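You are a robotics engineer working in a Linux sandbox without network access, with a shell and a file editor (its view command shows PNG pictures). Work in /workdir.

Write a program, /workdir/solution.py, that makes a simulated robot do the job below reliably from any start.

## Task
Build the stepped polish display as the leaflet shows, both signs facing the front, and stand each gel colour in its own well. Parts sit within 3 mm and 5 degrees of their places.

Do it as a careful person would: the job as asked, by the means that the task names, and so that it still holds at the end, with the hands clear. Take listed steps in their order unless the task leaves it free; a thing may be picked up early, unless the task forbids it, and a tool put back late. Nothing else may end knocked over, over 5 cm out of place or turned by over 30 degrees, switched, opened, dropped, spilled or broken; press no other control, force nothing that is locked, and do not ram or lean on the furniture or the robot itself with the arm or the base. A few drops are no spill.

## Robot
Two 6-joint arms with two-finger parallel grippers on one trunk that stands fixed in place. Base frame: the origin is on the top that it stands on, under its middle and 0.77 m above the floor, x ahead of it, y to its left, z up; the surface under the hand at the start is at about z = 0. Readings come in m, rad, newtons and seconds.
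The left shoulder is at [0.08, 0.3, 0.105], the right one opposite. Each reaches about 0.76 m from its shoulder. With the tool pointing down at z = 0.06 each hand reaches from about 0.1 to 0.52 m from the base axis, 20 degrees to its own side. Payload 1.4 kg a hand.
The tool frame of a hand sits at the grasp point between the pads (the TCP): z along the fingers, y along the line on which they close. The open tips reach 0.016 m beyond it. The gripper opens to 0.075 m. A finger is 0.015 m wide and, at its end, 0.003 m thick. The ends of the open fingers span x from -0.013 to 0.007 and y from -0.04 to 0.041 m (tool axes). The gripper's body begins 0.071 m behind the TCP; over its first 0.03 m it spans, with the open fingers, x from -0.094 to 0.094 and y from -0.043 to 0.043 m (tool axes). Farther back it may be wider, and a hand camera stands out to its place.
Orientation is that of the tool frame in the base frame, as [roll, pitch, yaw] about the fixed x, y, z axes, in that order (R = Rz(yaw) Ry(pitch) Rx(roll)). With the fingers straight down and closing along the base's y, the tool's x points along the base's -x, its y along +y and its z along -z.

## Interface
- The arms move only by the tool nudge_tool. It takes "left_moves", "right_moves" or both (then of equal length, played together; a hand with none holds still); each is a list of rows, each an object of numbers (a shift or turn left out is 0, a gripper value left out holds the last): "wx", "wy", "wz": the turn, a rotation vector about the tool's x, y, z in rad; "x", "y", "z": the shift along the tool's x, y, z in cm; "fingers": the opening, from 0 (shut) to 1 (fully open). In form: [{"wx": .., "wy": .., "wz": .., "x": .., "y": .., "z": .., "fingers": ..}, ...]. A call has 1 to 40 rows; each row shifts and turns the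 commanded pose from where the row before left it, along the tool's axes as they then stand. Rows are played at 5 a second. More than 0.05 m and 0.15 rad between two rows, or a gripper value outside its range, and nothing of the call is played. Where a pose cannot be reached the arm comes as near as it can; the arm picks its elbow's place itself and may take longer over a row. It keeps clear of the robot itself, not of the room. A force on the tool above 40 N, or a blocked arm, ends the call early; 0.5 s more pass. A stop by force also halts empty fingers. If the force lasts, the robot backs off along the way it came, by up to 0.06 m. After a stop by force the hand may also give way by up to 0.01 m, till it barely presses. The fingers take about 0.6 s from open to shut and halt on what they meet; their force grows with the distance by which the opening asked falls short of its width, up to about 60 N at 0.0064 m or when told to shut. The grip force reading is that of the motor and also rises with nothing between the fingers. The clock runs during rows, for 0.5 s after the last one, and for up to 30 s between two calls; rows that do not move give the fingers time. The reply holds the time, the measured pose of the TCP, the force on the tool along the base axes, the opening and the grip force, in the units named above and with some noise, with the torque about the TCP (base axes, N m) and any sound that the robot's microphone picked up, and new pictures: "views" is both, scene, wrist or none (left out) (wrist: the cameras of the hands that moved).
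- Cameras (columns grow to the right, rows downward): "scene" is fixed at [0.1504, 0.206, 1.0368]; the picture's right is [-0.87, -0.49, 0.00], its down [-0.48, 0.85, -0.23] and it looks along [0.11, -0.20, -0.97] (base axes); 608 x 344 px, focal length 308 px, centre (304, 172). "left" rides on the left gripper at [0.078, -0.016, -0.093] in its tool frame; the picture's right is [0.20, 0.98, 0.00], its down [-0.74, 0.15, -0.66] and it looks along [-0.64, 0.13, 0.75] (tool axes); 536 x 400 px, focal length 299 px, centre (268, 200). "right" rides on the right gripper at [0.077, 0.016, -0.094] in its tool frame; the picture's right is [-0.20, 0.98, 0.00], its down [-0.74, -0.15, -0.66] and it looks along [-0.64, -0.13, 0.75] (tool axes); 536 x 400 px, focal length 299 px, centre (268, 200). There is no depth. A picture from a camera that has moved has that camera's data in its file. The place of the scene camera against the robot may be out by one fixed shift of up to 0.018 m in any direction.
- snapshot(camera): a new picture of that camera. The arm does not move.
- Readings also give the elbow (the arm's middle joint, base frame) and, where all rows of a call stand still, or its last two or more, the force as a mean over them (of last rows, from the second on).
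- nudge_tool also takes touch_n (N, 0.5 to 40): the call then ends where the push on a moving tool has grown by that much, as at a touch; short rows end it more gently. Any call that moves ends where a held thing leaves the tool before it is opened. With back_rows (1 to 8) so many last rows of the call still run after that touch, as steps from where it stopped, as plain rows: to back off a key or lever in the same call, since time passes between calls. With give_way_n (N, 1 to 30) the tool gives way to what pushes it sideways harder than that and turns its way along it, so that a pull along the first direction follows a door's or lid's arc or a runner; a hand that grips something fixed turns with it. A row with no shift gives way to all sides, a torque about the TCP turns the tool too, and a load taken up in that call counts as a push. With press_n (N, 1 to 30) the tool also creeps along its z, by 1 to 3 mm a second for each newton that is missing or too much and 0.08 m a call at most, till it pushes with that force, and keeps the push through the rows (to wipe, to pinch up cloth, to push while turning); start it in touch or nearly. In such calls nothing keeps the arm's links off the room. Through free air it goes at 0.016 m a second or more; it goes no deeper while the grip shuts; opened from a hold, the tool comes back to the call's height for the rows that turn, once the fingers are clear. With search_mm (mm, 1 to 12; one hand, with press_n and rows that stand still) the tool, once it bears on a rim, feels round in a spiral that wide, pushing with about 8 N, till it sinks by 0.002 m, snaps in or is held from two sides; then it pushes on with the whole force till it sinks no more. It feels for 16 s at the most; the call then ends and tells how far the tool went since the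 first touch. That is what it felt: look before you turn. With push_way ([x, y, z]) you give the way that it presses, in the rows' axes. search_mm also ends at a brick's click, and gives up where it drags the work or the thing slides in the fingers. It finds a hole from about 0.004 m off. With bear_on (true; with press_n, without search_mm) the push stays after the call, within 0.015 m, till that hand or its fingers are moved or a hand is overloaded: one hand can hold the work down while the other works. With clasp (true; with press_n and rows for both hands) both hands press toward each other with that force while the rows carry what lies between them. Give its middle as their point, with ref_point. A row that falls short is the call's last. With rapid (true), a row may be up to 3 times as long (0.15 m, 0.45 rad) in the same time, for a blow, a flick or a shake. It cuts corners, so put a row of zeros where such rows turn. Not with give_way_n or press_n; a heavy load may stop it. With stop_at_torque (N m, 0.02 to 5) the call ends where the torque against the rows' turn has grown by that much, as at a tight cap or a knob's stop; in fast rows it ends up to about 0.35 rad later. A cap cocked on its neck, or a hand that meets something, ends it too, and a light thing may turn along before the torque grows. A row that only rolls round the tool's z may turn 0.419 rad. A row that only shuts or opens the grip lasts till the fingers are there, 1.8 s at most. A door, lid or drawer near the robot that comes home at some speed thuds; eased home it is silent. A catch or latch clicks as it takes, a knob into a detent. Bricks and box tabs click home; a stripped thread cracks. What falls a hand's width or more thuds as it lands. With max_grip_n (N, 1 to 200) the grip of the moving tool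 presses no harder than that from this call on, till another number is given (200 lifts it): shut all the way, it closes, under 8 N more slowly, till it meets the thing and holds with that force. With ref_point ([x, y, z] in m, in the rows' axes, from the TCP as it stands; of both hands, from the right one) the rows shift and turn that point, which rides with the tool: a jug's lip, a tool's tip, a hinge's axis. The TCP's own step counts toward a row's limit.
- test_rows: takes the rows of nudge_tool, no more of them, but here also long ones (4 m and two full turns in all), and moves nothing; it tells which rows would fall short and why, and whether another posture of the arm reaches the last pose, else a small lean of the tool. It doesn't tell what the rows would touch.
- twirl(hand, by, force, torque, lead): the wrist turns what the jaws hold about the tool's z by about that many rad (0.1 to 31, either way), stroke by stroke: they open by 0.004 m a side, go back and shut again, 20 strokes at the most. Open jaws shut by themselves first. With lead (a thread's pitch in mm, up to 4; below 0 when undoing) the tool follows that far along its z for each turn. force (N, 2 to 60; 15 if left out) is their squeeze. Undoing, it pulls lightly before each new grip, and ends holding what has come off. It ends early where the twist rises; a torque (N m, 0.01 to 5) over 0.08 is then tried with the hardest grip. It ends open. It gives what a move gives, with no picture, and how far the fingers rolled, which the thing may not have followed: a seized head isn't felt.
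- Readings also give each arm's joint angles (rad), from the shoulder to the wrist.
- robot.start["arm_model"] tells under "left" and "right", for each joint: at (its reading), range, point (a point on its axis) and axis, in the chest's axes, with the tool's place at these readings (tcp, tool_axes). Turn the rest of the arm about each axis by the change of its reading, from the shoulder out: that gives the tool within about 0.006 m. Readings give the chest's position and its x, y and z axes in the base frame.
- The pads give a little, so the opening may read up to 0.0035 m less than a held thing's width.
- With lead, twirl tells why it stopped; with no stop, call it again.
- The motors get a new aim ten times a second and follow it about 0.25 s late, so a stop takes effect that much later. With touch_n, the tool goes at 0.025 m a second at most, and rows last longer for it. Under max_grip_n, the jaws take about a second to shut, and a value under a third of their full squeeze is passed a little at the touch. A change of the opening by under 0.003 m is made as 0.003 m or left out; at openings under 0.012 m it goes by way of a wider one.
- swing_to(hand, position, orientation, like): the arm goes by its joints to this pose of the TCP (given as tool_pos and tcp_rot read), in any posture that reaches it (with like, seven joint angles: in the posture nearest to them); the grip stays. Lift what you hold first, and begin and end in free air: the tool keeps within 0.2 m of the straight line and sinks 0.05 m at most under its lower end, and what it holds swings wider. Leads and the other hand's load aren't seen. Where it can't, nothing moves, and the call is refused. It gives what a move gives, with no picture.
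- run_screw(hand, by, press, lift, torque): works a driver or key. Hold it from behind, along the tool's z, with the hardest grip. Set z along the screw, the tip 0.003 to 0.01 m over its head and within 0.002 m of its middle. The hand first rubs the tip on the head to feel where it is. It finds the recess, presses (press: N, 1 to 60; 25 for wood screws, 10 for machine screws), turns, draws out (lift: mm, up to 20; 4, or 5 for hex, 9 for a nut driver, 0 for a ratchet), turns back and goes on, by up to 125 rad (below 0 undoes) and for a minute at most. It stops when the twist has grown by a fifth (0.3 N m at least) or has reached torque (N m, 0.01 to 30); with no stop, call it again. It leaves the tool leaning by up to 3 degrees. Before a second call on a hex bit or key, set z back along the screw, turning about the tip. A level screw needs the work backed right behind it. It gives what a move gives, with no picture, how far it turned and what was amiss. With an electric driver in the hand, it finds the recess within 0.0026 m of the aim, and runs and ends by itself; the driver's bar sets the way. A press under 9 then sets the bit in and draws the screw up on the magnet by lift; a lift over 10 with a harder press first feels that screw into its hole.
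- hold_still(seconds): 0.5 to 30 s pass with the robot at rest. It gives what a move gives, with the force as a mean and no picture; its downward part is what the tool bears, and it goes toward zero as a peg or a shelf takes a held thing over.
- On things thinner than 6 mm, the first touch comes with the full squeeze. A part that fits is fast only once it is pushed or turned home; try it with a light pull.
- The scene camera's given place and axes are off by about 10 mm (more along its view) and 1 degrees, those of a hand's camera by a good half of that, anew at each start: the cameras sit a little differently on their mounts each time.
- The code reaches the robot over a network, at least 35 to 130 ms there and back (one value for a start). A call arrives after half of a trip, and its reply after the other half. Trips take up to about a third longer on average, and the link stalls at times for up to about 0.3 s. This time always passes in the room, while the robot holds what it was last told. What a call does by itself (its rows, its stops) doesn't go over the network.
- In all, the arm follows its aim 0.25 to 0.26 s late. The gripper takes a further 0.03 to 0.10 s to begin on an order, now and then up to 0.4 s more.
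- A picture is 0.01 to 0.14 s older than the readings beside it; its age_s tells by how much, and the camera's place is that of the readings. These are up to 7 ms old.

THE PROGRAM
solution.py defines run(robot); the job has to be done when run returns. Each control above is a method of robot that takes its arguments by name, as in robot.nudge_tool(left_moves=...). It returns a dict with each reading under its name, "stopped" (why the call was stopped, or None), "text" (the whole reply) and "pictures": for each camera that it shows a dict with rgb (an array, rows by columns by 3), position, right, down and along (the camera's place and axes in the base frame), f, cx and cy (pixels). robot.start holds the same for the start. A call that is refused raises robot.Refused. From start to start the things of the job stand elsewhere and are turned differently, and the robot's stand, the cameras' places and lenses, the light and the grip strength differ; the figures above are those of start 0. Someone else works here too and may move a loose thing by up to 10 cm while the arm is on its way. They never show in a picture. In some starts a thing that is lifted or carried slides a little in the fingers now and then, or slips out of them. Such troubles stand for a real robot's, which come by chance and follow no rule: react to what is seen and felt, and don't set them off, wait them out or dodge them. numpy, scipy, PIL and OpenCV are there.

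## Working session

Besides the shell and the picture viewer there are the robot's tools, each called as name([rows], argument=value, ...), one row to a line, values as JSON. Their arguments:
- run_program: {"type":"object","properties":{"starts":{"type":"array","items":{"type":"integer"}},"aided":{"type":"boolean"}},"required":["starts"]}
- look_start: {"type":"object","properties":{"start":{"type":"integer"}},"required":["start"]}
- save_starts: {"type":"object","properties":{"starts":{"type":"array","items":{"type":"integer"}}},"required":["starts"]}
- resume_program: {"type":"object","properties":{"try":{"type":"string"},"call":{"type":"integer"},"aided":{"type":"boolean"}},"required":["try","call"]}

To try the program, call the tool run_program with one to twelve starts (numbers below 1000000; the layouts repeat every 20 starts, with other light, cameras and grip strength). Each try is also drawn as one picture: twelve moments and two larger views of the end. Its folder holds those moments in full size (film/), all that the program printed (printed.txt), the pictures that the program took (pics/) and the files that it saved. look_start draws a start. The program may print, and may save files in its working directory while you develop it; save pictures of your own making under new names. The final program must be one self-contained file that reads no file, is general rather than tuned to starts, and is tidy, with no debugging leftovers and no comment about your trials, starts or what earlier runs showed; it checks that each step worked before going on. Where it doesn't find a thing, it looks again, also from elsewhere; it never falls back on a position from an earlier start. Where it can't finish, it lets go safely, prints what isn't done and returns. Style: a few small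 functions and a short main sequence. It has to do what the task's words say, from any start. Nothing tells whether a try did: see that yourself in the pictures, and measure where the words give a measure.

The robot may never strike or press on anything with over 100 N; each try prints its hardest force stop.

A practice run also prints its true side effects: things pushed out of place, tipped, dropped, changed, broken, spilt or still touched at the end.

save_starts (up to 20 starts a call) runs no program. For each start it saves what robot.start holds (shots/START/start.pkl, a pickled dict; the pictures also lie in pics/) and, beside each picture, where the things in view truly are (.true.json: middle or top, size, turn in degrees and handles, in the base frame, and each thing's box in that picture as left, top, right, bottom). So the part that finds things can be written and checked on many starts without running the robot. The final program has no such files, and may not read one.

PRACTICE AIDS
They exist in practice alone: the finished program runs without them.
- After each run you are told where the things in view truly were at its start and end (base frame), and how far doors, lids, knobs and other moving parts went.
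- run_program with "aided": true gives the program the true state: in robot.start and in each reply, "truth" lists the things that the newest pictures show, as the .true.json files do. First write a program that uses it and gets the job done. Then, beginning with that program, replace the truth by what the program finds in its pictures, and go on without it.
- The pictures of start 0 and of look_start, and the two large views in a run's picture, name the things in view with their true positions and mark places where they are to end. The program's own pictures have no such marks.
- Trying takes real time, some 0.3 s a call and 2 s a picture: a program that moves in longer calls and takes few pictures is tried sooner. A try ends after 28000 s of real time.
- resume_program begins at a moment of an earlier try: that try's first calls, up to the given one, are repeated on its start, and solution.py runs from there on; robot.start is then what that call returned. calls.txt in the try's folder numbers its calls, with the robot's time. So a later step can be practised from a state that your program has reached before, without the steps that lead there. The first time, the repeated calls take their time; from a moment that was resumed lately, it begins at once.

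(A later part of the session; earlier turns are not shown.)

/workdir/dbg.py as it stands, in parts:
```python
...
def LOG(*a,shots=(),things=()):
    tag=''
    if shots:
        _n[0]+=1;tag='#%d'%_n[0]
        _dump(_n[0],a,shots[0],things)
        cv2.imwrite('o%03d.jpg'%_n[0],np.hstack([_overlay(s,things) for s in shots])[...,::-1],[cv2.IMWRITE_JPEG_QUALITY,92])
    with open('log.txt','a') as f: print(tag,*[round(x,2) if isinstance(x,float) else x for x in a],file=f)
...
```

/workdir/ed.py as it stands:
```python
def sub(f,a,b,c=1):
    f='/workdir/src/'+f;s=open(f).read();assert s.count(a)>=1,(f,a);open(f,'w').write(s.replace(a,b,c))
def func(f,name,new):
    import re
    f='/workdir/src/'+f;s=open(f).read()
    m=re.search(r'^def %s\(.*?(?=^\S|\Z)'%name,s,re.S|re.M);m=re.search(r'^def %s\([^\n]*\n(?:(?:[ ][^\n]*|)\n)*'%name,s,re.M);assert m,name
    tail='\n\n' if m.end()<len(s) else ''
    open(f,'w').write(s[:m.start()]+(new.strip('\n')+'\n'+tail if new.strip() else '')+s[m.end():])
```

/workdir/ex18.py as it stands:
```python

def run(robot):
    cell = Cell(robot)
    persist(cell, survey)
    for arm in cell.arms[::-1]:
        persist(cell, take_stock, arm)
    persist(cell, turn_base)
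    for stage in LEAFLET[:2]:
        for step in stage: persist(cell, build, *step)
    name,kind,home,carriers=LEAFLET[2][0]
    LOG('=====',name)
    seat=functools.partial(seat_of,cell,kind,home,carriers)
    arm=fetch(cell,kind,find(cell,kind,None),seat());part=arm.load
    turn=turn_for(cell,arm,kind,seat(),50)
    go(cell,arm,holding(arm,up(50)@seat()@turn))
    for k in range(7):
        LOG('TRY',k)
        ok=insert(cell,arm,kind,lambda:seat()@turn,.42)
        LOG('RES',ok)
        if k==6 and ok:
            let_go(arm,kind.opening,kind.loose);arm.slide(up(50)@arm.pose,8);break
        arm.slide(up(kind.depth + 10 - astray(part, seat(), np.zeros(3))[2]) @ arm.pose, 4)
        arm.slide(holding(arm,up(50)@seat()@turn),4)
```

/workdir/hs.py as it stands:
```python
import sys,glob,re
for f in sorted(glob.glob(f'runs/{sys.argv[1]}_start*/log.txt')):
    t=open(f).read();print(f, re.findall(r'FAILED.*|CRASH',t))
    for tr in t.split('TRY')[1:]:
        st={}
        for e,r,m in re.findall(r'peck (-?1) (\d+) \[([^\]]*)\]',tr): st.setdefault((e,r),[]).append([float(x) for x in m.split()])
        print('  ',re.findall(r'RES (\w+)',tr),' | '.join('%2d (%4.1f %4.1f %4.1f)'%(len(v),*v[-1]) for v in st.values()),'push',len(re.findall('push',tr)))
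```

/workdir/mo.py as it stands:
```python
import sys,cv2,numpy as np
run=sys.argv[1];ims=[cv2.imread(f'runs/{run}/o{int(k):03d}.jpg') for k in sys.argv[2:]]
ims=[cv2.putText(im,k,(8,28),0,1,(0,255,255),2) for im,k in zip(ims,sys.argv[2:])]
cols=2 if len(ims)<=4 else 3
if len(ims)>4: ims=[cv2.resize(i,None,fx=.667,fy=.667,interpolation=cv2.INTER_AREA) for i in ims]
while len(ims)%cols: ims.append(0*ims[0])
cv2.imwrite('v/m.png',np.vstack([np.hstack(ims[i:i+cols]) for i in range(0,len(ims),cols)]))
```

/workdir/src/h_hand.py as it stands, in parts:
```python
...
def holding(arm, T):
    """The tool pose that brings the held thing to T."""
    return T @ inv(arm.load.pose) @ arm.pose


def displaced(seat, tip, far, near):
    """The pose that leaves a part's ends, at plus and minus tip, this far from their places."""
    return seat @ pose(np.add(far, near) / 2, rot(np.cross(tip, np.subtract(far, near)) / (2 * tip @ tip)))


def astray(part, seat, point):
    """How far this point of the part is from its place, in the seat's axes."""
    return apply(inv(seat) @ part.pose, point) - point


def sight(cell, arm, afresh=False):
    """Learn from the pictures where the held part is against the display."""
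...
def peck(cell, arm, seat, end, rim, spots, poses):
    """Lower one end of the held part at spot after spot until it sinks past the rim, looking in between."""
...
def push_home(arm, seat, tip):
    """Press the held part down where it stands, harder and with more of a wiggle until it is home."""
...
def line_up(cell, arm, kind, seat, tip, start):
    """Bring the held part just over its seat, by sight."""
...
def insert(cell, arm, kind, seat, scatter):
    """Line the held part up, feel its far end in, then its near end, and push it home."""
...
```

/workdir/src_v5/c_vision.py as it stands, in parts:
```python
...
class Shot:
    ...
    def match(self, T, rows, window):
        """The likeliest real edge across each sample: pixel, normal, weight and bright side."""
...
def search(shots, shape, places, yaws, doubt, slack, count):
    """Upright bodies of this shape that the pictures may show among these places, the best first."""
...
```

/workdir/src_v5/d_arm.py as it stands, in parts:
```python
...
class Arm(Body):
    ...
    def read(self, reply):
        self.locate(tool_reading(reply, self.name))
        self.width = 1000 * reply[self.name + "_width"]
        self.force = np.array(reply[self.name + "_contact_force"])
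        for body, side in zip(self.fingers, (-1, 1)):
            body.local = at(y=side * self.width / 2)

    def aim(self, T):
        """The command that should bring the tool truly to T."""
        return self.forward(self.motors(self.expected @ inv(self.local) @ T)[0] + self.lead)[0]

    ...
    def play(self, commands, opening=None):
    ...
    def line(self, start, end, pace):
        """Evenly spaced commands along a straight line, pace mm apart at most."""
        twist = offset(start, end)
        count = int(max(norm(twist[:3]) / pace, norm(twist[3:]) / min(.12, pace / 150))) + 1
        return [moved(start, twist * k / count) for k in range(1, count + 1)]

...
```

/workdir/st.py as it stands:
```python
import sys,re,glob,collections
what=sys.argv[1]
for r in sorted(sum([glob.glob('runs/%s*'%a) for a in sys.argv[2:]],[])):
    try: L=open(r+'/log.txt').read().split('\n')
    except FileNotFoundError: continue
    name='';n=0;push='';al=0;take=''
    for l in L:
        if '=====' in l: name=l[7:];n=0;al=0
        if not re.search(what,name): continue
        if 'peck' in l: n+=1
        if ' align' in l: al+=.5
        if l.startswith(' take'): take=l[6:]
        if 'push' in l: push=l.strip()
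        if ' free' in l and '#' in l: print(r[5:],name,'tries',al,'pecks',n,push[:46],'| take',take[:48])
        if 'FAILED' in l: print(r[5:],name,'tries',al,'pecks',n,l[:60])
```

```bash
cd /workdir; cat > e7.py <<'E'
from ed import *
func('h_hand.py','peck','''def peck(cell, arm, kind, seat, tip, feel, spots):
    """Lower one end of the held part at spot after spot until it sinks past the rim, looking in between."""
    def command(spot, height):
        far, near = np.r_[spot, height], np.r_[spot, height + kind.slope]
        if feel.end < 0:
            far, near = np.r_[astray(arm.load, seat(), tip)[:2], feel.rim - 6], far
            far = far + tip * (tip @ (near - far)) / (tip @ tip)
        return arm.aim(holding(arm, displaced(seat(), tip, far, near)))

    bias = np.zeros(2)
    for k, spot in enumerate(spots):
        lifted, pressed = command(spot + bias, feel.rim + 2.5), command(spot + bias, feel.rim - 4)
        arm.play(arm.line(arm.command, lifted, 4) + [lifted] + arm.line(lifted, pressed, 2.3))
        miss = astray(arm.load, seat(), feel.end * tip) - np.r_[spot, feel.rim]
        LOG('    peck', feel.end, feel.rim, miss + np.r_[spot, 0], spot, arm.force)
        if not -1.3 < miss[2] < 3:
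            return miss[2] < 0
        bias = np.clip(bias - .5 * miss[:2], -2, 2)
        if k % 2 == 0:
            sight(cell, arm)
            LOG('      seen', astray(arm.load, seat(), feel.end * tip) - [0, 0, feel.rim])
    return False
''')
func('h_hand.py','insert','''def insert(cell, arm, kind, seat, scatter):
    """Line the held part up, feel its far end in, then its near end, and push it home."""
    facing = (inv(arm.load.pose) @ arm.pose)[:3, 0] * [-1, -1, 0]
    facing = facing / norm(facing)
    tip, axes, turns = kind.half * facing, np.array([facing[:2], [-facing[1], facing[0]]]), np.arange(16)
    spiral = scatter * turns[:, None] ** .5 * np.c_[np.cos(2.4 * turns), np.sin(2.4 * turns)]
    line_up(cell, arm, kind, seat, tip, kind.feels[0].start @ axes)
    for feel in kind.feels:
        start = np.where(np.isnan(feel.start), axes @ astray(arm.load, seat(), tip)[:2], feel.start)
        if not peck(cell, arm, kind, seat, tip, feel, (start + spiral * feel.search) @ axes):
            return False
    return push_home(arm, seat(), tip)
''')
E
python3 e7.py; ./build.sh ex18.py
```

```text
(no output)
```

run_program(starts=[2,4])

```text
start 2: the program ran to its end; ended at 1055 s after 840 calls; force stops 0; side effects: none; picture: runs/043_start2/film.png
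truly, at the start (base frame, m): display base middle [0.289, 0.034, 0.008], turned -88.0 degrees; header sign middle [0.237, -0.473, 0.029], turned 179.0 degrees; price sign middle [0.379, 0.34, 0.022], turned -94.0 degrees; bottle shelf middle [0.175, 0.358, 0.02], turned -93.0 degrees; bottle shelf middle [0.248, 0.35, 0.02], turned -95.0 degrees; bottle shelf middle [0.32, 0.341, 0.02], turned -94.0 degrees; side panel middle [0.245, -0.423, 0.087], turned -91.0 degrees; side panel middle [0.246, -0.373, 0.087], turned -91.0 degrees; pink gel polish middle [0.304, -0.214, 0.04], turned -90.0 degrees; red gel polish middle [0.188, -0.272, 0.04], turned -90.0 degrees; orange gel polish middle [0.377, -0.16, 0.04], turned 147.0 degrees; yellow gel polish middle [0.246, -0.214, 0.04], turned -90.0 degrees; green gel polish middle [0.362, -0.272, 0.04], turned -90.0 degrees; teal gel polish middle [0.188, -0.156, 0.04], turned -90.0 degrees; blue gel polish middle [0.246, -0.272, 0.04], turned -90.0 degrees; purple gel polish middle [0.362, -0.214, 0.04], turned -90.0 degrees
truly, at the end (base frame, m): display base middle [0.255, 0.034, 0.008], turned -91.0 degrees; header sign middle [0.332, 0.034, 0.166], turned -90.0 degrees; price sign middle [0.379, 0.34, 0.022], turned -94.0 degrees; bottle shelf middle [0.206, 0.035, 0.034], turned 90.0 degrees; bottle shelf middle [0.253, 0.034, 0.059], turned 90.0 degrees; bottle shelf middle [0.298, 0.034, 0.084], turned 90.0 degrees; side panel middle [0.264, 0.129, 0.089], turned -91.0 degrees; side panel middle [0.262, -0.06, 0.089], turned -91.0 degrees; pink gel polish middle [0.304, -0.214, 0.04], turned -90.0 degrees; orange gel polish middle [0.377, -0.16, 0.04], turned 147.0 degrees; yellow gel polish middle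 [0.246, -0.214, 0.04], turned -90.0 degrees; teal gel polish middle [0.188, -0.156, 0.04], turned -90.0 degrees; purple gel polish middle [0.362, -0.214, 0.04], turned -90.0 degrees; white gel polish middle [0.246, -0.156, 0.04], turned -90.0 degrees; brown gel polish middle [0.188, -0.214, 0.04], turned -90.0 degrees; black gel polish middle [0.304, -0.156, 0.04], turned -90.0 degrees

start 4: the program ran to its end; ended at 1183 s after 992 calls; force stops 0; side effects: wj shelf0 is still touched; picture: runs/043_start4/film.png
truly, at the start (base frame, m): display base middle [0.252, -0.009, 0.008], turned -162.0 degrees; header sign middle [0.335, -0.5, 0.029], turned 179.0 degrees; price sign middle [0.43, 0.291, 0.022], turned -88.0 degrees; bottle shelf middle [0.225, 0.287, 0.02], turned -87.0 degrees; bottle shelf middle [0.298, 0.286, 0.02], turned -89.0 degrees; bottle shelf middle [0.365, 0.349, 0.02], turned -89.0 degrees; side panel middle [0.344, -0.45, 0.087], turned -91.0 degrees; side panel middle [0.345, -0.4, 0.087], turned -91.0 degrees; pink gel polish middle [0.354, -0.264, 0.04], turned -90.0 degrees; red gel polish middle [0.238, -0.322, 0.04], turned -90.0 degrees; orange gel polish middle [0.412, -0.206, 0.04], turned -90.0 degrees; yellow gel polish middle [0.296, -0.264, 0.04], turned -90.0 degrees; green gel polish middle [0.412, -0.322, 0.04], turned -90.0 degrees; teal gel polish middle [0.25, -0.198, 0.04], turned 158.0 degrees; blue gel polish middle [0.296, -0.322, 0.04], turned -90.0 degrees; purple gel polish middle [0.412, -0.264, 0.04], turned -90.0 degrees
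truly, at the end (base frame, m): display base middle [0.253, -0.003, 0.008], turned -90.0 degrees; header sign middle [0.335, -0.5, 0.029], turned 179.0 degrees; price sign middle [0.43, 0.291, 0.022], turned -88.0 degrees; bottle shelf middle [0.201, -0.045, 0.066], turned -90.0 degrees; bottle shelf middle [0.298, 0.286, 0.02], turned -89.0 degrees; bottle shelf middle [0.365, 0.349, 0.02], turned -89.0 degrees; side panel middle [0.26, -0.098, 0.089], turned -90.0 degrees; side panel middle [0.262, 0.091, 0.089], turned -90.0 degrees; pink gel polish middle [0.354, -0.264, 0.04], turned -90.0 degrees; red gel polish middle [0.238, -0.322, 0.04], turned -90.0 degrees; orange gel polish middle [0.412, -0.206, 0.04], turned -90.0 degrees; yellow gel polish middle [0.296, -0.264, 0.04], turned -90.0 degrees; green gel polish middle [0.412, -0.322, 0.04], turned -90.0 degrees; teal gel polish middle [0.25, -0.198, 0.04], turned 158.0 degrees; blue gel polish middle [0.296, -0.322, 0.04], turned -90.0 degrees; purple gel polish middle [0.412, -0.264, 0.04], turned -90.0 degrees
CRASH it did not go in
```

```bash
cd /workdir; python3 hs.py 043; awk '/TRY 0/{p=1} /TRY 3/{p=0} p' runs/043_start2/log.txt | grep -E 'peck|seen|TRY|push' | cut -c1-90 | head -70; python3 st.py 'shelf|panel' 043 | cut -c1-90
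```

```text
runs/043_start2/log.txt ['FAILED build no free way for the right hand', 'FAILED build the left side panel does not sit in its place', 'FAILED build the left side panel does not sit in its place']
   ['True']  1 (-0.6 -3.8 -3.9) |  1 (-0.5 -5.1 -3.8) |  3 ( 0.8  1.0 -1.6) |  1 ( 0.3  0.8 -4.2) | 12 ( 0.4  1.3 -1.9) |  1 ( 0.8  1.6 -6.0) push 1
   ['True']  1 (-0.3 -2.3 -5.6) |  1 (-2.1 -4.7 -5.6) | 16 ( 2.0  2.3 -1.4) |  1 (-0.6  1.5 -1.8) |  2 (-0.9  1.3 -2.9) |  1 (-2.6  0.9 -2.7) push 2
   ['False']  1 (-1.0 -4.3 -3.9) |  1 (-1.8 -5.5 -4.2) |  3 ( 0.5  1.2 -2.3) |  1 ( 0.2  0.6 -3.5) | 16 ( 1.1  0.4  0.8) push 0
   ['True']  1 (-0.1 -2.4 -5.7) |  1 (-1.1 -3.9 -5.5) |  8 (-0.0  1.1 -2.5) |  1 ( 0.1  1.1 -5.2) |  3 ( 1.0  0.8 -3.2) |  1 ( 1.5  1.1 -4.5) push 4
   ['False']  1 (-1.0 -3.4 -3.1) |  1 (-1.2 -4.8 -3.6) |  4 ( 0.1  1.4 -1.7) |  1 ( 0.6  0.7 -3.7) | 16 ( 1.0  0.9  1.0) push 0
   ['True']  1 ( 0.1 -2.9 -3.4) |  1 (-0.1 -4.2 -4.2) |  3 ( 1.0  0.4 -2.0) |  1 ( 0.8  0.6 -4.9) |  4 (-0.6  1.6 -2.5) |  1 ( 0.3  2.3 -3.5) push 1
   ['True']  1 (-0.2 -2.9 -5.8) |  1 (-1.2 -3.8 -4.8) |  3 (-0.2  0.0 -2.4) |  1 (-0.1  0.7 -4.2) |  2 ( 0.1  1.1 -4.1) |  1 ( 0.4  1.0 -4.4) push 1
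runs/043_start4/log.txt ['FAILED turn_base the left arm did not get there: stopped in row 3 (left hand): the held thing left the tool; the commanded pose is now the measured one', 'FAILED build it did not go in', 'FAILED build it did not go in', 'FAILED build it did not go in', 'FAILED build it did not go in', 'FAILED build it did not go in', 'CRASH']
 TRY 0
     peck 1 30 [-0.63 -3.8  -3.92] [ 0.02 -4.  ] [ 0.8  0.7 -0.1]
     peck -1 30 [-0.45 -5.14 -3.81] [-0.63 -4.  ] [2.  1.1 0.2]
     peck 1 20 [-1.33 -0.93  0.64] [0. 0.] [-0.6  0.1  0.4]
       seen [-0.31 -4.37  0.65]
     peck 1 20 [-1.94 -0.19  0.77] [ 0.   -0.37] [1.4 0.1 0.3]
     peck 1 20 [ 0.81  1.03 -1.59] [-0.    0.77] [ 0.4 -0.2 -0.2]
     peck -1 20 [ 0.28  0.78 -4.18] [-0.01  1.02] [1.6 0.3 0.7]
     peck 1 10 [-1.08  0.02  1.2 ] [-0.01  1.03] [2.  1.1 1.4]
       seen [2.9  0.47 0.7 ]
     peck 1 10 [0.28 1.17 0.81] [0.61 1.03] [-0.2  1.   1.6]
     peck 1 10 [0.08 1.06 0.91] [-0.11  1.03] [-2.2 -0.8 -1.5]
       seen [1.77 0.55 0.6 ]
     peck 1 10 [-0.27  1.07  0.89] [-0.89  1.03] [-1.  -0.4 -1.8]
     peck 1 10 [0.27 2.   1.01] [1.65 1.04] [1.1 1.4 1.7]
       seen [ 2.26 -0.14  0.73]
     peck 1 10 [-0.79  0.41  1.03] [-1.59  1.02] [ 0.  -0.4  1.6]
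     peck 1 10 [-0.05  1.25  1.11] [0.53 1.03] [0.1 0.5 1.3]
       seen [ 1.35 -0.09  0.63]
     peck 1 10 [0.08 1.04 0.79] [1.02 1.04] [0.9 0.8 1.4]
     peck 1 10 [-0.85  0.81  0.91] [-2.24  1.02] [-0.1 -0.1  1.9]
       seen [2.54 0.35 0.57]
     peck 1 10 [1.62 1.41 0.84] [2.32 1.04] [-0.7 -0.6 -0.5]
     peck 1 10 [-0.92  0.39  1.06] [-1.13  1.02] [1.  0.1 1.4]
       seen [1.68 0.22 0.63]
     peck 1 10 [ 0.38  1.33 -1.93] [-0.84  1.03] [ 0.5  0.6 -0.4]
     peck -1 10 [ 0.83  1.63 -5.97] [0.38 1.33] [ 0.2 -0.5 -1.6]
   push [0.42 2.49 0.82] [0.43 2.05 0.39] [ 0.7 -0.4  1.2]
 TRY 1
     peck 1 30 [-0.31 -2.27 -5.56] [-0.03 -4.  ] [2.6 2.1 0.8]
     peck -1 30 [-2.1  -4.72 -5.62] [-0.32 -4.  ] [2.9 1.7 0.8]
     peck 1 20 [-4.04  0.26  0.79] [0. 0.] [1.  0.9 1.1]
       seen [-0.81 -1.97  0.61]
     peck 1 20 [-1.85 -0.77  1.07] [-0.   -0.37] [0.5 0.2 1.2]
     peck 1 20 [-1.38  0.94  0.39] [0.   0.77] [0.9 0.4 0.7]
       seen [-0.76 -0.43 -0.2 ]
     peck 1 20 [-2.03  0.45  0.11] [-0.   -0.75] [0.9 0.8 0.7]
     peck 1 20 [-1.84  0.16  0.31] [0.   0.19] [ 1.1 -0.2  0.9]
       seen [-0.43 -0.44  0.15]
     peck 1 20 [-3.29 -1.15  0.45] [0.   0.66] [-1.5 -0.9 -0.7]
     peck 1 20 [-2.61 -1.88  0.86] [-0.01 -1.29] [1.8 2.1 2.2]
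       seen [-0.22 -1.68  0.74]
     peck 1 20 [-1.3   0.83  0.98] [0.01 1.28] [ 0.   0.6 -0.1]
     peck 1 20 [-2.12  0.21  0.95] [-0.   -0.53] [0.3 0.2 0.6]
       seen [-0.1  -1.14  0.76]
     peck 1 20 [-1.24 -0.48  0.92] [-0.   -0.62] [1.1 0.3 1.3]
     peck 1 20 [-2.42  0.34  0.96] [0.01 1.56] [1.2 0.5 1.6]
       seen [ 0.11 -1.22  0.59]
     peck 1 20 [-1.65 -0.66  0.41] [-0.01 -1.73] [0.7 1.1 1.3]
     peck 1 20 [-0.79 -0.14 -0.68] [0.01 0.95] [1.9 2.2 1. ]
       seen [ 0.06 -0.38 -1.53]
     peck 1 20 [-0.4   1.34 -1.25] [0.   0.42] [1.6 1.6 2.1]
     peck 1 20 [-0.56 -0.21 -1.27] [-0.01 -1.67] [2.2 3.  0.9]
       seen [ 2.34 -0.24 -2.25]
     peck 1 20 [ 2.01  2.27 -1.41] [0.01 2.1 ] [1.6 1.2 1.2]
     peck -1 20 [-0.56  1.51 -1.8 ] [0.01 2.29] [3.  2.  1.4]
     peck 1 10 [-1.15  1.04 -1.3 ] [0.02 2.37] [ 0.2  1.  -0.5]
       seen [-0.1  -0.4  -1.55]
     peck 1 10 [-0.86  1.29 -2.85] [0.63 2.37] [ 0.7  0.6 -0.8]
     peck -1 10 [-2.56  0.94 -2.7 ] [-0.86  1.29] [1.5 1.5 0.6]
   push [-3.81  1.11  0.52] [-3.82  0.94  2.09] [ 0.9 -0.1  0.5]
   push [-4.79  1.05  0.61] [-4.78  1.3   0.88] [-0.9  0.3  0.3]
 TRY 2
     peck 1 30 [-0.99 -4.26 -3.88] [-0.02 -4.  ] [0.  0.2 0. ]
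     peck -1 30 [-1.77 -5.55 -4.19] [-0.99 -3.99] [-0.1  1.4  0.5]
     peck 1 20 [-2.33 -1.48  0.6 ] [0. 0.] [1.7 0.4 1.1]
       seen [-0.74 -4.6   0.61]
     peck 1 20 [-1.04 -0.64  0.56] [-0.   -0.37] [-1.8 -0.1 -2.3]
     peck 1 20 [ 0.45  1.19 -2.3 ] [0.   0.77] [1.6 1.3 0.6]
     peck -1 20 [ 0.24  0.57 -3.49] [0.01 1.2 ] [0.8 0.  0. ]
043_start2 left side panel tries 0 pecks 0  FAILED build no free way for the right hand
043_start2 left side panel tries 1.0 pecks 2 push [0.11 2.16 0.88] [0.01 2.16 0.92] [-0.1 
043_start2 left side panel tries 1.0 pecks 2  FAILED build the left side panel does not si
043_start2 left side panel tries 1.0 pecks 2 push [1.04 0.79 0.4 ] [0.16 0.79 1.19] [-1.  
043_start2 left side panel tries 1.0 pecks 2  FAILED build the left side panel does not si
043_start2 left side panel tries 1.0 pecks 2 push [1.32 0.73 0.31] [0.78 0.73 0.74] [ 0.3 
043_start2 right side panel tries 1.0 pecks 2 push [-0.31 -0.53  1.45] [ 0.13 -0.53  1.41]
043_start2 front shelf tries 1.0 pecks 2 push [ 1.89  1.89 -0.27] [ 1.9   1.08 -0.6 ] [ | 
043_start2 middle shelf tries 1.0 pecks 2 push [ 0.84  2.58 -0.39] [0.84 1.97 0.15] [ 0. |
043_start2 back shelf tries 1.0 pecks 2 push [-0.51  2.7  -0.23] [-0.51  1.71 -0.34] [ | t
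043_start4 left side panel tries 1.5 pecks 3 push [0.14 2.69 1.08] [0.47 2.7  0.18] [-0.9 
043_start4 right side panel tries 1.5 pecks 4 push [ 0.37  4.46 -0.3 ] [0.66 4.46 0.43] [-
043_start4 front shelf tries 15.0 pecks 48  FAILED build it did not go in
043_start4 front shelf tries 15.0 pecks 48  FAILED build it did not go in
043_start4 front shelf tries 15.0 pecks 48  FAILED build it did not go in
043_start4 front shelf tries 15.0 pecks 48  FAILED build it did not go in
043_start4 front shelf tries 15.0 pecks 48  FAILED build it did not go in
```

```bash
cd /workdir; grep -n -A8 found runs/043_start4/log.txt | grep -E 'found|SHELF' | head; awk '/===== front shelf/{p=1} p' runs/043_start4/log.txt | head -30 | cut -c1-150
```

```text
2:#1 found 
18:#2 found 
19-   SHELF (364.7 347.3 12.0 y91.2 t0.0) 0.96 
20-   SHELF (296.9 284.9 12.0 y91.0 t0.0) 0.92 
21-   SHELF (224.3 285.1 12.0 y93.0 t0.0) 0.86 
33:#7 found 
49:#8 found 
50-   SHELF (364.7 347.2 12.0 y91.1 t0.0) 0.96 
51-   SHELF (296.9 284.8 12.0 y91.0 t0.0) 0.92 
52-   SHELF (224.4 285.0 12.0 y93.0 t0.0) 0.86 
 ===== front shelf
 chose left -1.0 (224.4 285.0 31.0 y93.0 t180.0)
#31 reach (230.3 298.5 12.0 y-87.1 t0.0) 0.73 297
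#32 reach (230.2 299.0 12.0 y-86.9 t0.0) 0.87 321
   over [  0.37   0.79 -14.8   -0.08   0.08  -0.27]
   down [ 0.48 -0.53 -1.67 -0.09  0.09 -0.39]
 take 41.6 [ 0.77 -0.71 -1.36 -0.08  0.08  0.07]
#33 held 0.85 224 [-1.52  0.01  0.08  0.04  0.09  0.48]
 chose left -2.95 (204.4 -0.3 46.3 y88.7 t179.8)
#34 held 0.86 242 [-0.1  -0.05 -0.06  0.05 -0.13  0.12]
#35 align [0.95, 0.0, 1.0, 0.86]
    is [-2.49 -7.73 33.97 -0.25  0.47 -0.24]
#36 held 0.86 248 [ 0.02  0.02  0.09  0.05 -0.09 -0.01]
#37 align [1.0, 0.0, 1.0, 0.85]
    is [-0.69 -3.88 24.99 -0.01  2.33 -0.07]
     peck 1 16 [2.33 1.82 0.57] [0. 0.] [-0.5 -0.7  1.9]
#38 held 0.85 247 [ 0.03 -0.    0.08  0.02 -0.09  0.04]
#39 align [1.0, 0.0, 0.84, 0.84]
       seen [ 0.41 -0.25  0.17]
     peck 1 16 [1.25 1.   0.45] [-0.31  0.29] [ 0.  -0.5  1.1]
     peck 1 16 [ 1.81 -0.6   0.62] [ 0.05 -0.59] [0.  0.5 2.3]
#40 held 0.85 247 [ 0.03  0.01  0.07  0.02 -0.06  0.  ]
#41 align [1.0, 0.0, 0.97, 0.85]
       seen [-0.23  0.21  0.23]
     peck 1 16 [1.56 0.05 0.49] [0.45 0.57] [ 0.3 -0.2  2.2]
     peck 1 16 [0.83 0.19 0.32] [-0.83 -0.14] [-0.1 -0.6  2.4]
#42 held 0.83 247 [ 0.03  0.01  0.07  0.01 -0.03  0.  ]
#43 align [1.0, 0.0, 0.93, 0.84]
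       seen [-0.07 -0.44  0.2 ]
     peck 1 16 [ 1.5  -0.24  0.42] [ 0.79 -0.51] [ 0.7 -0.6  2.8]
```

```bash
cd /workdir; python3 mo.py 043_start4 31 32 33 37
```

```text
(no output)
```

View /workdir/v/m.png

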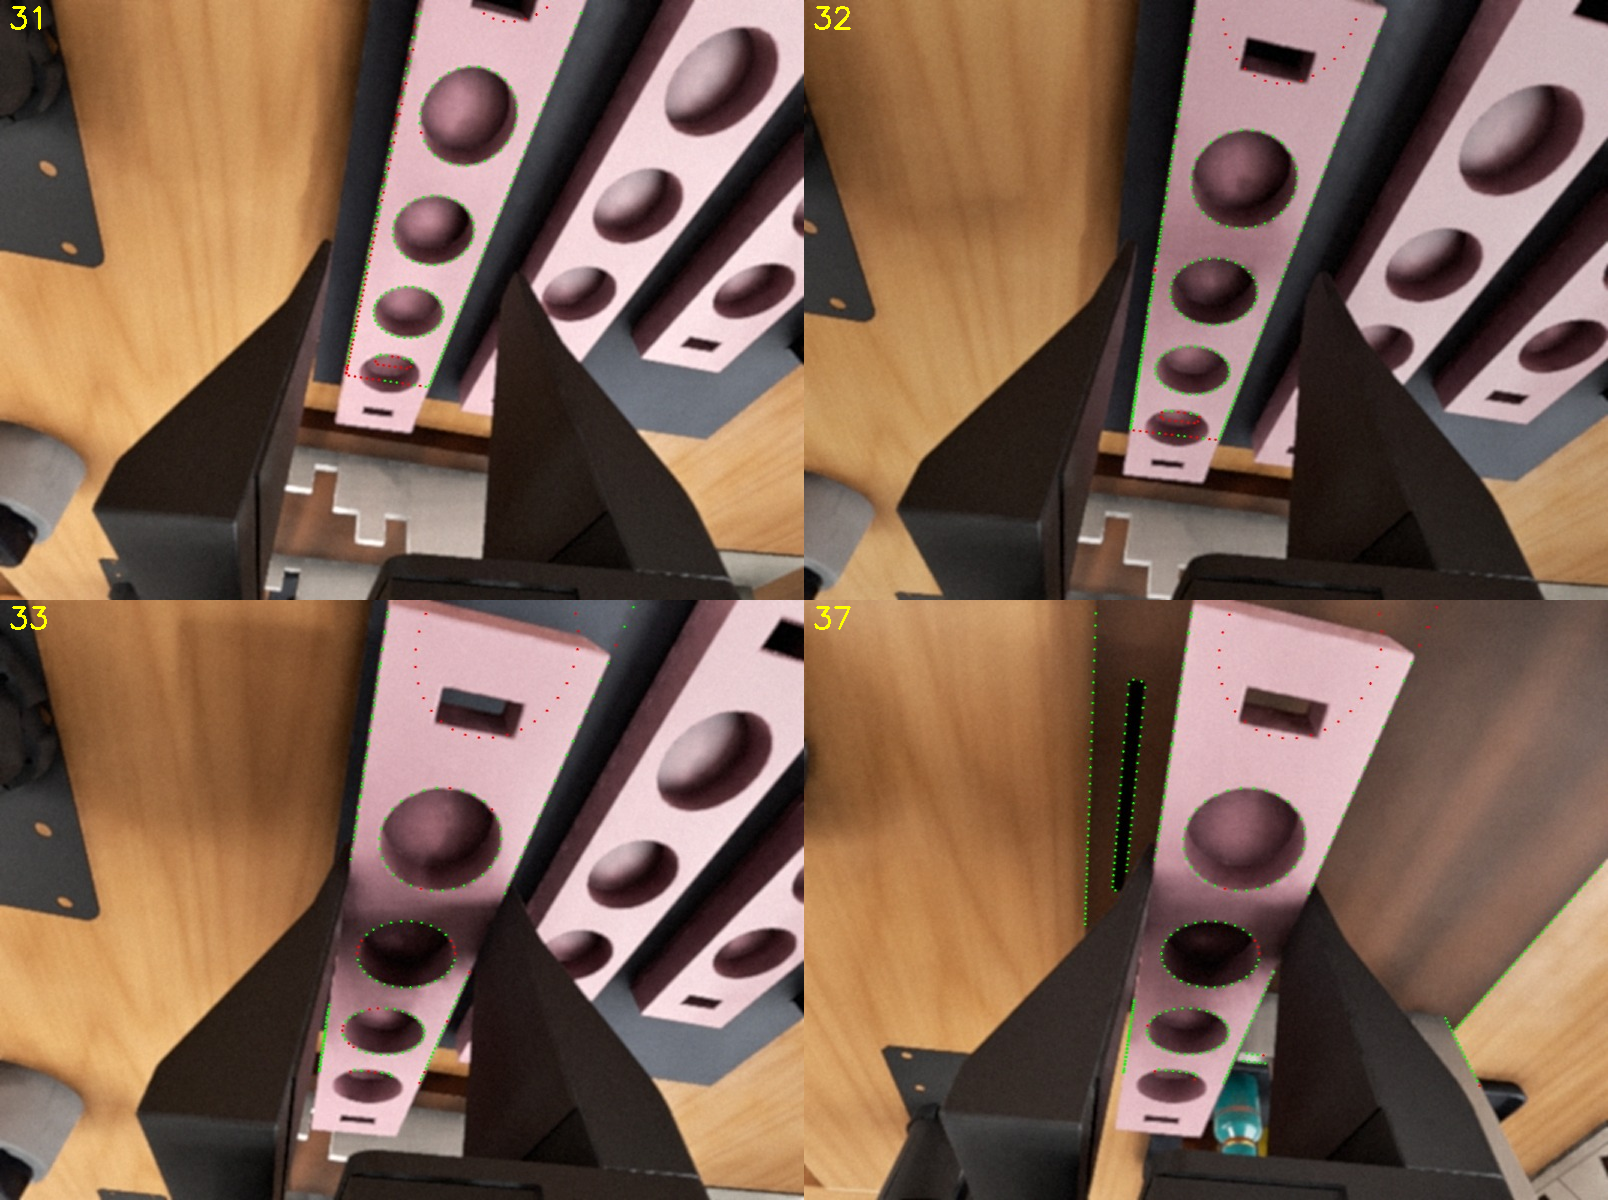

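```bash
cd /workdir; python3 - <<'E'
import glob,re,numpy as np
for f in sorted(glob.glob('runs/0[34]*_start*/log.txt')):
    known={};cur=None;chosen=None
    L=open(f).read().split('\n')
    for i,l in enumerate(L):
        m=re.match(r'\s+(\w+) \(([-\d.]+) ([-\d.]+) ([-\d.]+) y([-\d.]+)',l)
        if m: known.setdefault(m[1],[]).append((float(m[2]),float(m[3]),float(m[5])))
        if '=====' in l: cur=l.split('===== ')[1]
        if 'not where it was' in l and 'display' not in l:
            nm={'header sign':'HEADER','price sign':'PRICE'}.get(cur,'PANEL' if cur and 'panel' in cur else 'SHELF' if cur and 'shelf' in cur else cur)
            after=[x.strip()[:40] for x in L[i:i+40] if nm and re.match(r'\s+%s \('%nm,x)]
            print(f[5:17],cur,'|',L[i-1][:70],'| was',known.get(nm,[])[-3:],'| now',after[:3], [x[:50] for x in L[i:i+6] if 'locate' in x][:1] if not nm else '')
E
```

```text
031_start2/l white | #57 reach (243.6 -158.0 4.3 y30.0 t0.0) 0.59 123 | was [(245.8, -157.7, 0.0)] | now ['white (245.9 -157.2 4.1 y0.0 t0.0) 0.59'] 
034_start5/l grey | #86 reach (355.7 -320.7 3.7 y30.0 t0.0) 0.59 183 | was [(353.8, -319.5, 0.0)] | now ['grey (353.9 -319.4 3.6 y0.0 t0.0) 0.56'] 
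037_start6/l None | #4 reach (226.4 35.8 0.0 y-71.5 t0.0) 0.15 147 | was [] | now [] ['#5 locate (218.5 32.2 0.0 y-70.0 t0.0) 0.52 363 0.']
038_start9/l back shelf | #97 reach (388.2 332.8 12.0 y84.0 t0.0) 0.25 308 | was [(380.8, 326.2, 86.8), (316.9, 309.1, 89.5), (235.4, 341.8, 87.2)] | now ['SHELF (298.7 336.9 12.0 y83.1 t0.0) 0.95'] 
039_start1/l None | #5 reach (235.5 -54.9 0.0 y0.1 t0.0) 0.3 233 | was [] | now [] ['#6 locate (226.5 -57.8 0.0 y-0.1 t0.0) 0.45 557 0.']
039_start9/l None |   File "solution.py", line 1097, in reach_for | was [] | now [] []
039_start9/l None |     raise Failed("it is not where it was") | was [] | now [] []
```

```bash
cd /workdir; grep -E 'PANEL' runs/039_start9/log.txt; grep -B6 CRASH runs/039_start9/log.txt | cut -c1-140; k=$(grep -B2 CRASH runs/039_start9/log.txt | grep -o '^#[0-9]*' | tr -d '#' | tail -1); python3 mo.py 039_start9 $k; for r in 037 040 041 042 043; do for d in runs/${r}_start*; do python3 - $d <<'E'
import sys,re,numpy as np
ch=None
for l in open(sys.argv[1]+'/log.txt'):
    if '=====' in l: cur=l.strip()
    m=re.search(r'reach \(([-\d.]+) ([-\d.]+) ([-\d.]+) y([-\d.]+) t[-\d.]+\) ([\d.]+)',l)
    if m:
        p=np.array([float(m[1]),float(m[2])])
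        if ch is not None and 'cur' in dir() and 'panel' not in cur and np.linalg.norm(p-ch)>5.5 or float(m[5])<.7: print(sys.argv[1],cur if 'cur' in dir() else 'base',ch,l.strip())
        ch=None
    m=re.search(r'chose \w+ [-\d.]+ \(([-\d.]+) ([-\d.]+)',l)
    if m: ch=np.array([float(m[1]),float(m[2])])
E
done; done | cut -c1-150 | head -50
```

```text
   PANEL (273.6 -371.9 4.1 y-80.4 t0.3) 0.71 
   PANEL (281.9 -421.4 4.1 y-80.5 t0.3) 0.66 
     peck [-0.28  0.66 -1.75] [-0.32  3.5 ] [ 0.4  1.7 -0.1]
   push [-1.86  0.67 -0.  ] [-0.29  0.68  1.13] [0.1 1.2 0.3]
 REL l r 0 -4.7 moved -2.41 true x 2.5 0.89
 chose right -0.07 (271.0 -423.0 52.1 y-170.3 t150.0)
#132 reach (266.1 -423.9 4.1 y-81.0 t0.6) 0.85 234
#133 reach (267.5 -423.2 4.2 y-81.2 t0.8) 0.59 252
 CRASH Traceback (most recent call last):
runs/037_start1 ===== front shelf [176.1 233.2] #38 reach (174.2 253.9 12.0 y-87.5 t0.0) 1.0 225
runs/037_start6 base None #4 reach (226.4 35.8 0.0 y-71.5 t0.0) 0.15 147
runs/037_start6 ===== front shelf [173.2 365.6] #84 reach (174.9 345.5 12.0 y95.0 t0.0) 0.99 218
runs/037_start6 ===== price sign None #137 reach (380.2 355.7 3.9 y-86.3 t0.1) 0.56 70
runs/037_start7 ===== front shelf [179.2 244.2] #38 reach (176.9 286.1 12.0 y-86.4 t0.0) 1.0 197
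runs/037_start8 ===== price sign None #70 reach (433.6 337.1 4.0 y-93.9 t0.6) 0.69 70
runs/037_start9 ===== price sign None #68 reach (437.3 325.3 4.0 y-93.6 t1.9) 0.64 70
runs/040_start0 ===== price sign [439.2 293.4] #67 reach (434.0 291.0 4.1 y-85.9 t4.0) 0.9 70
runs/040_start10 ===== front shelf [175.1 361.4] #22 reach (175.5 319.3 12.0 y91.7 t0.0) 0.99 173
runs/040_start4 ===== price sign None #67 reach (429.3 288.6 3.9 y-87.9 t1.2) 0.6 70
runs/043_start4 ===== front shelf [224.4 285. ] #31 reach (230.3 298.5 12.0 y-87.1 t0.0) 0.73 297
```

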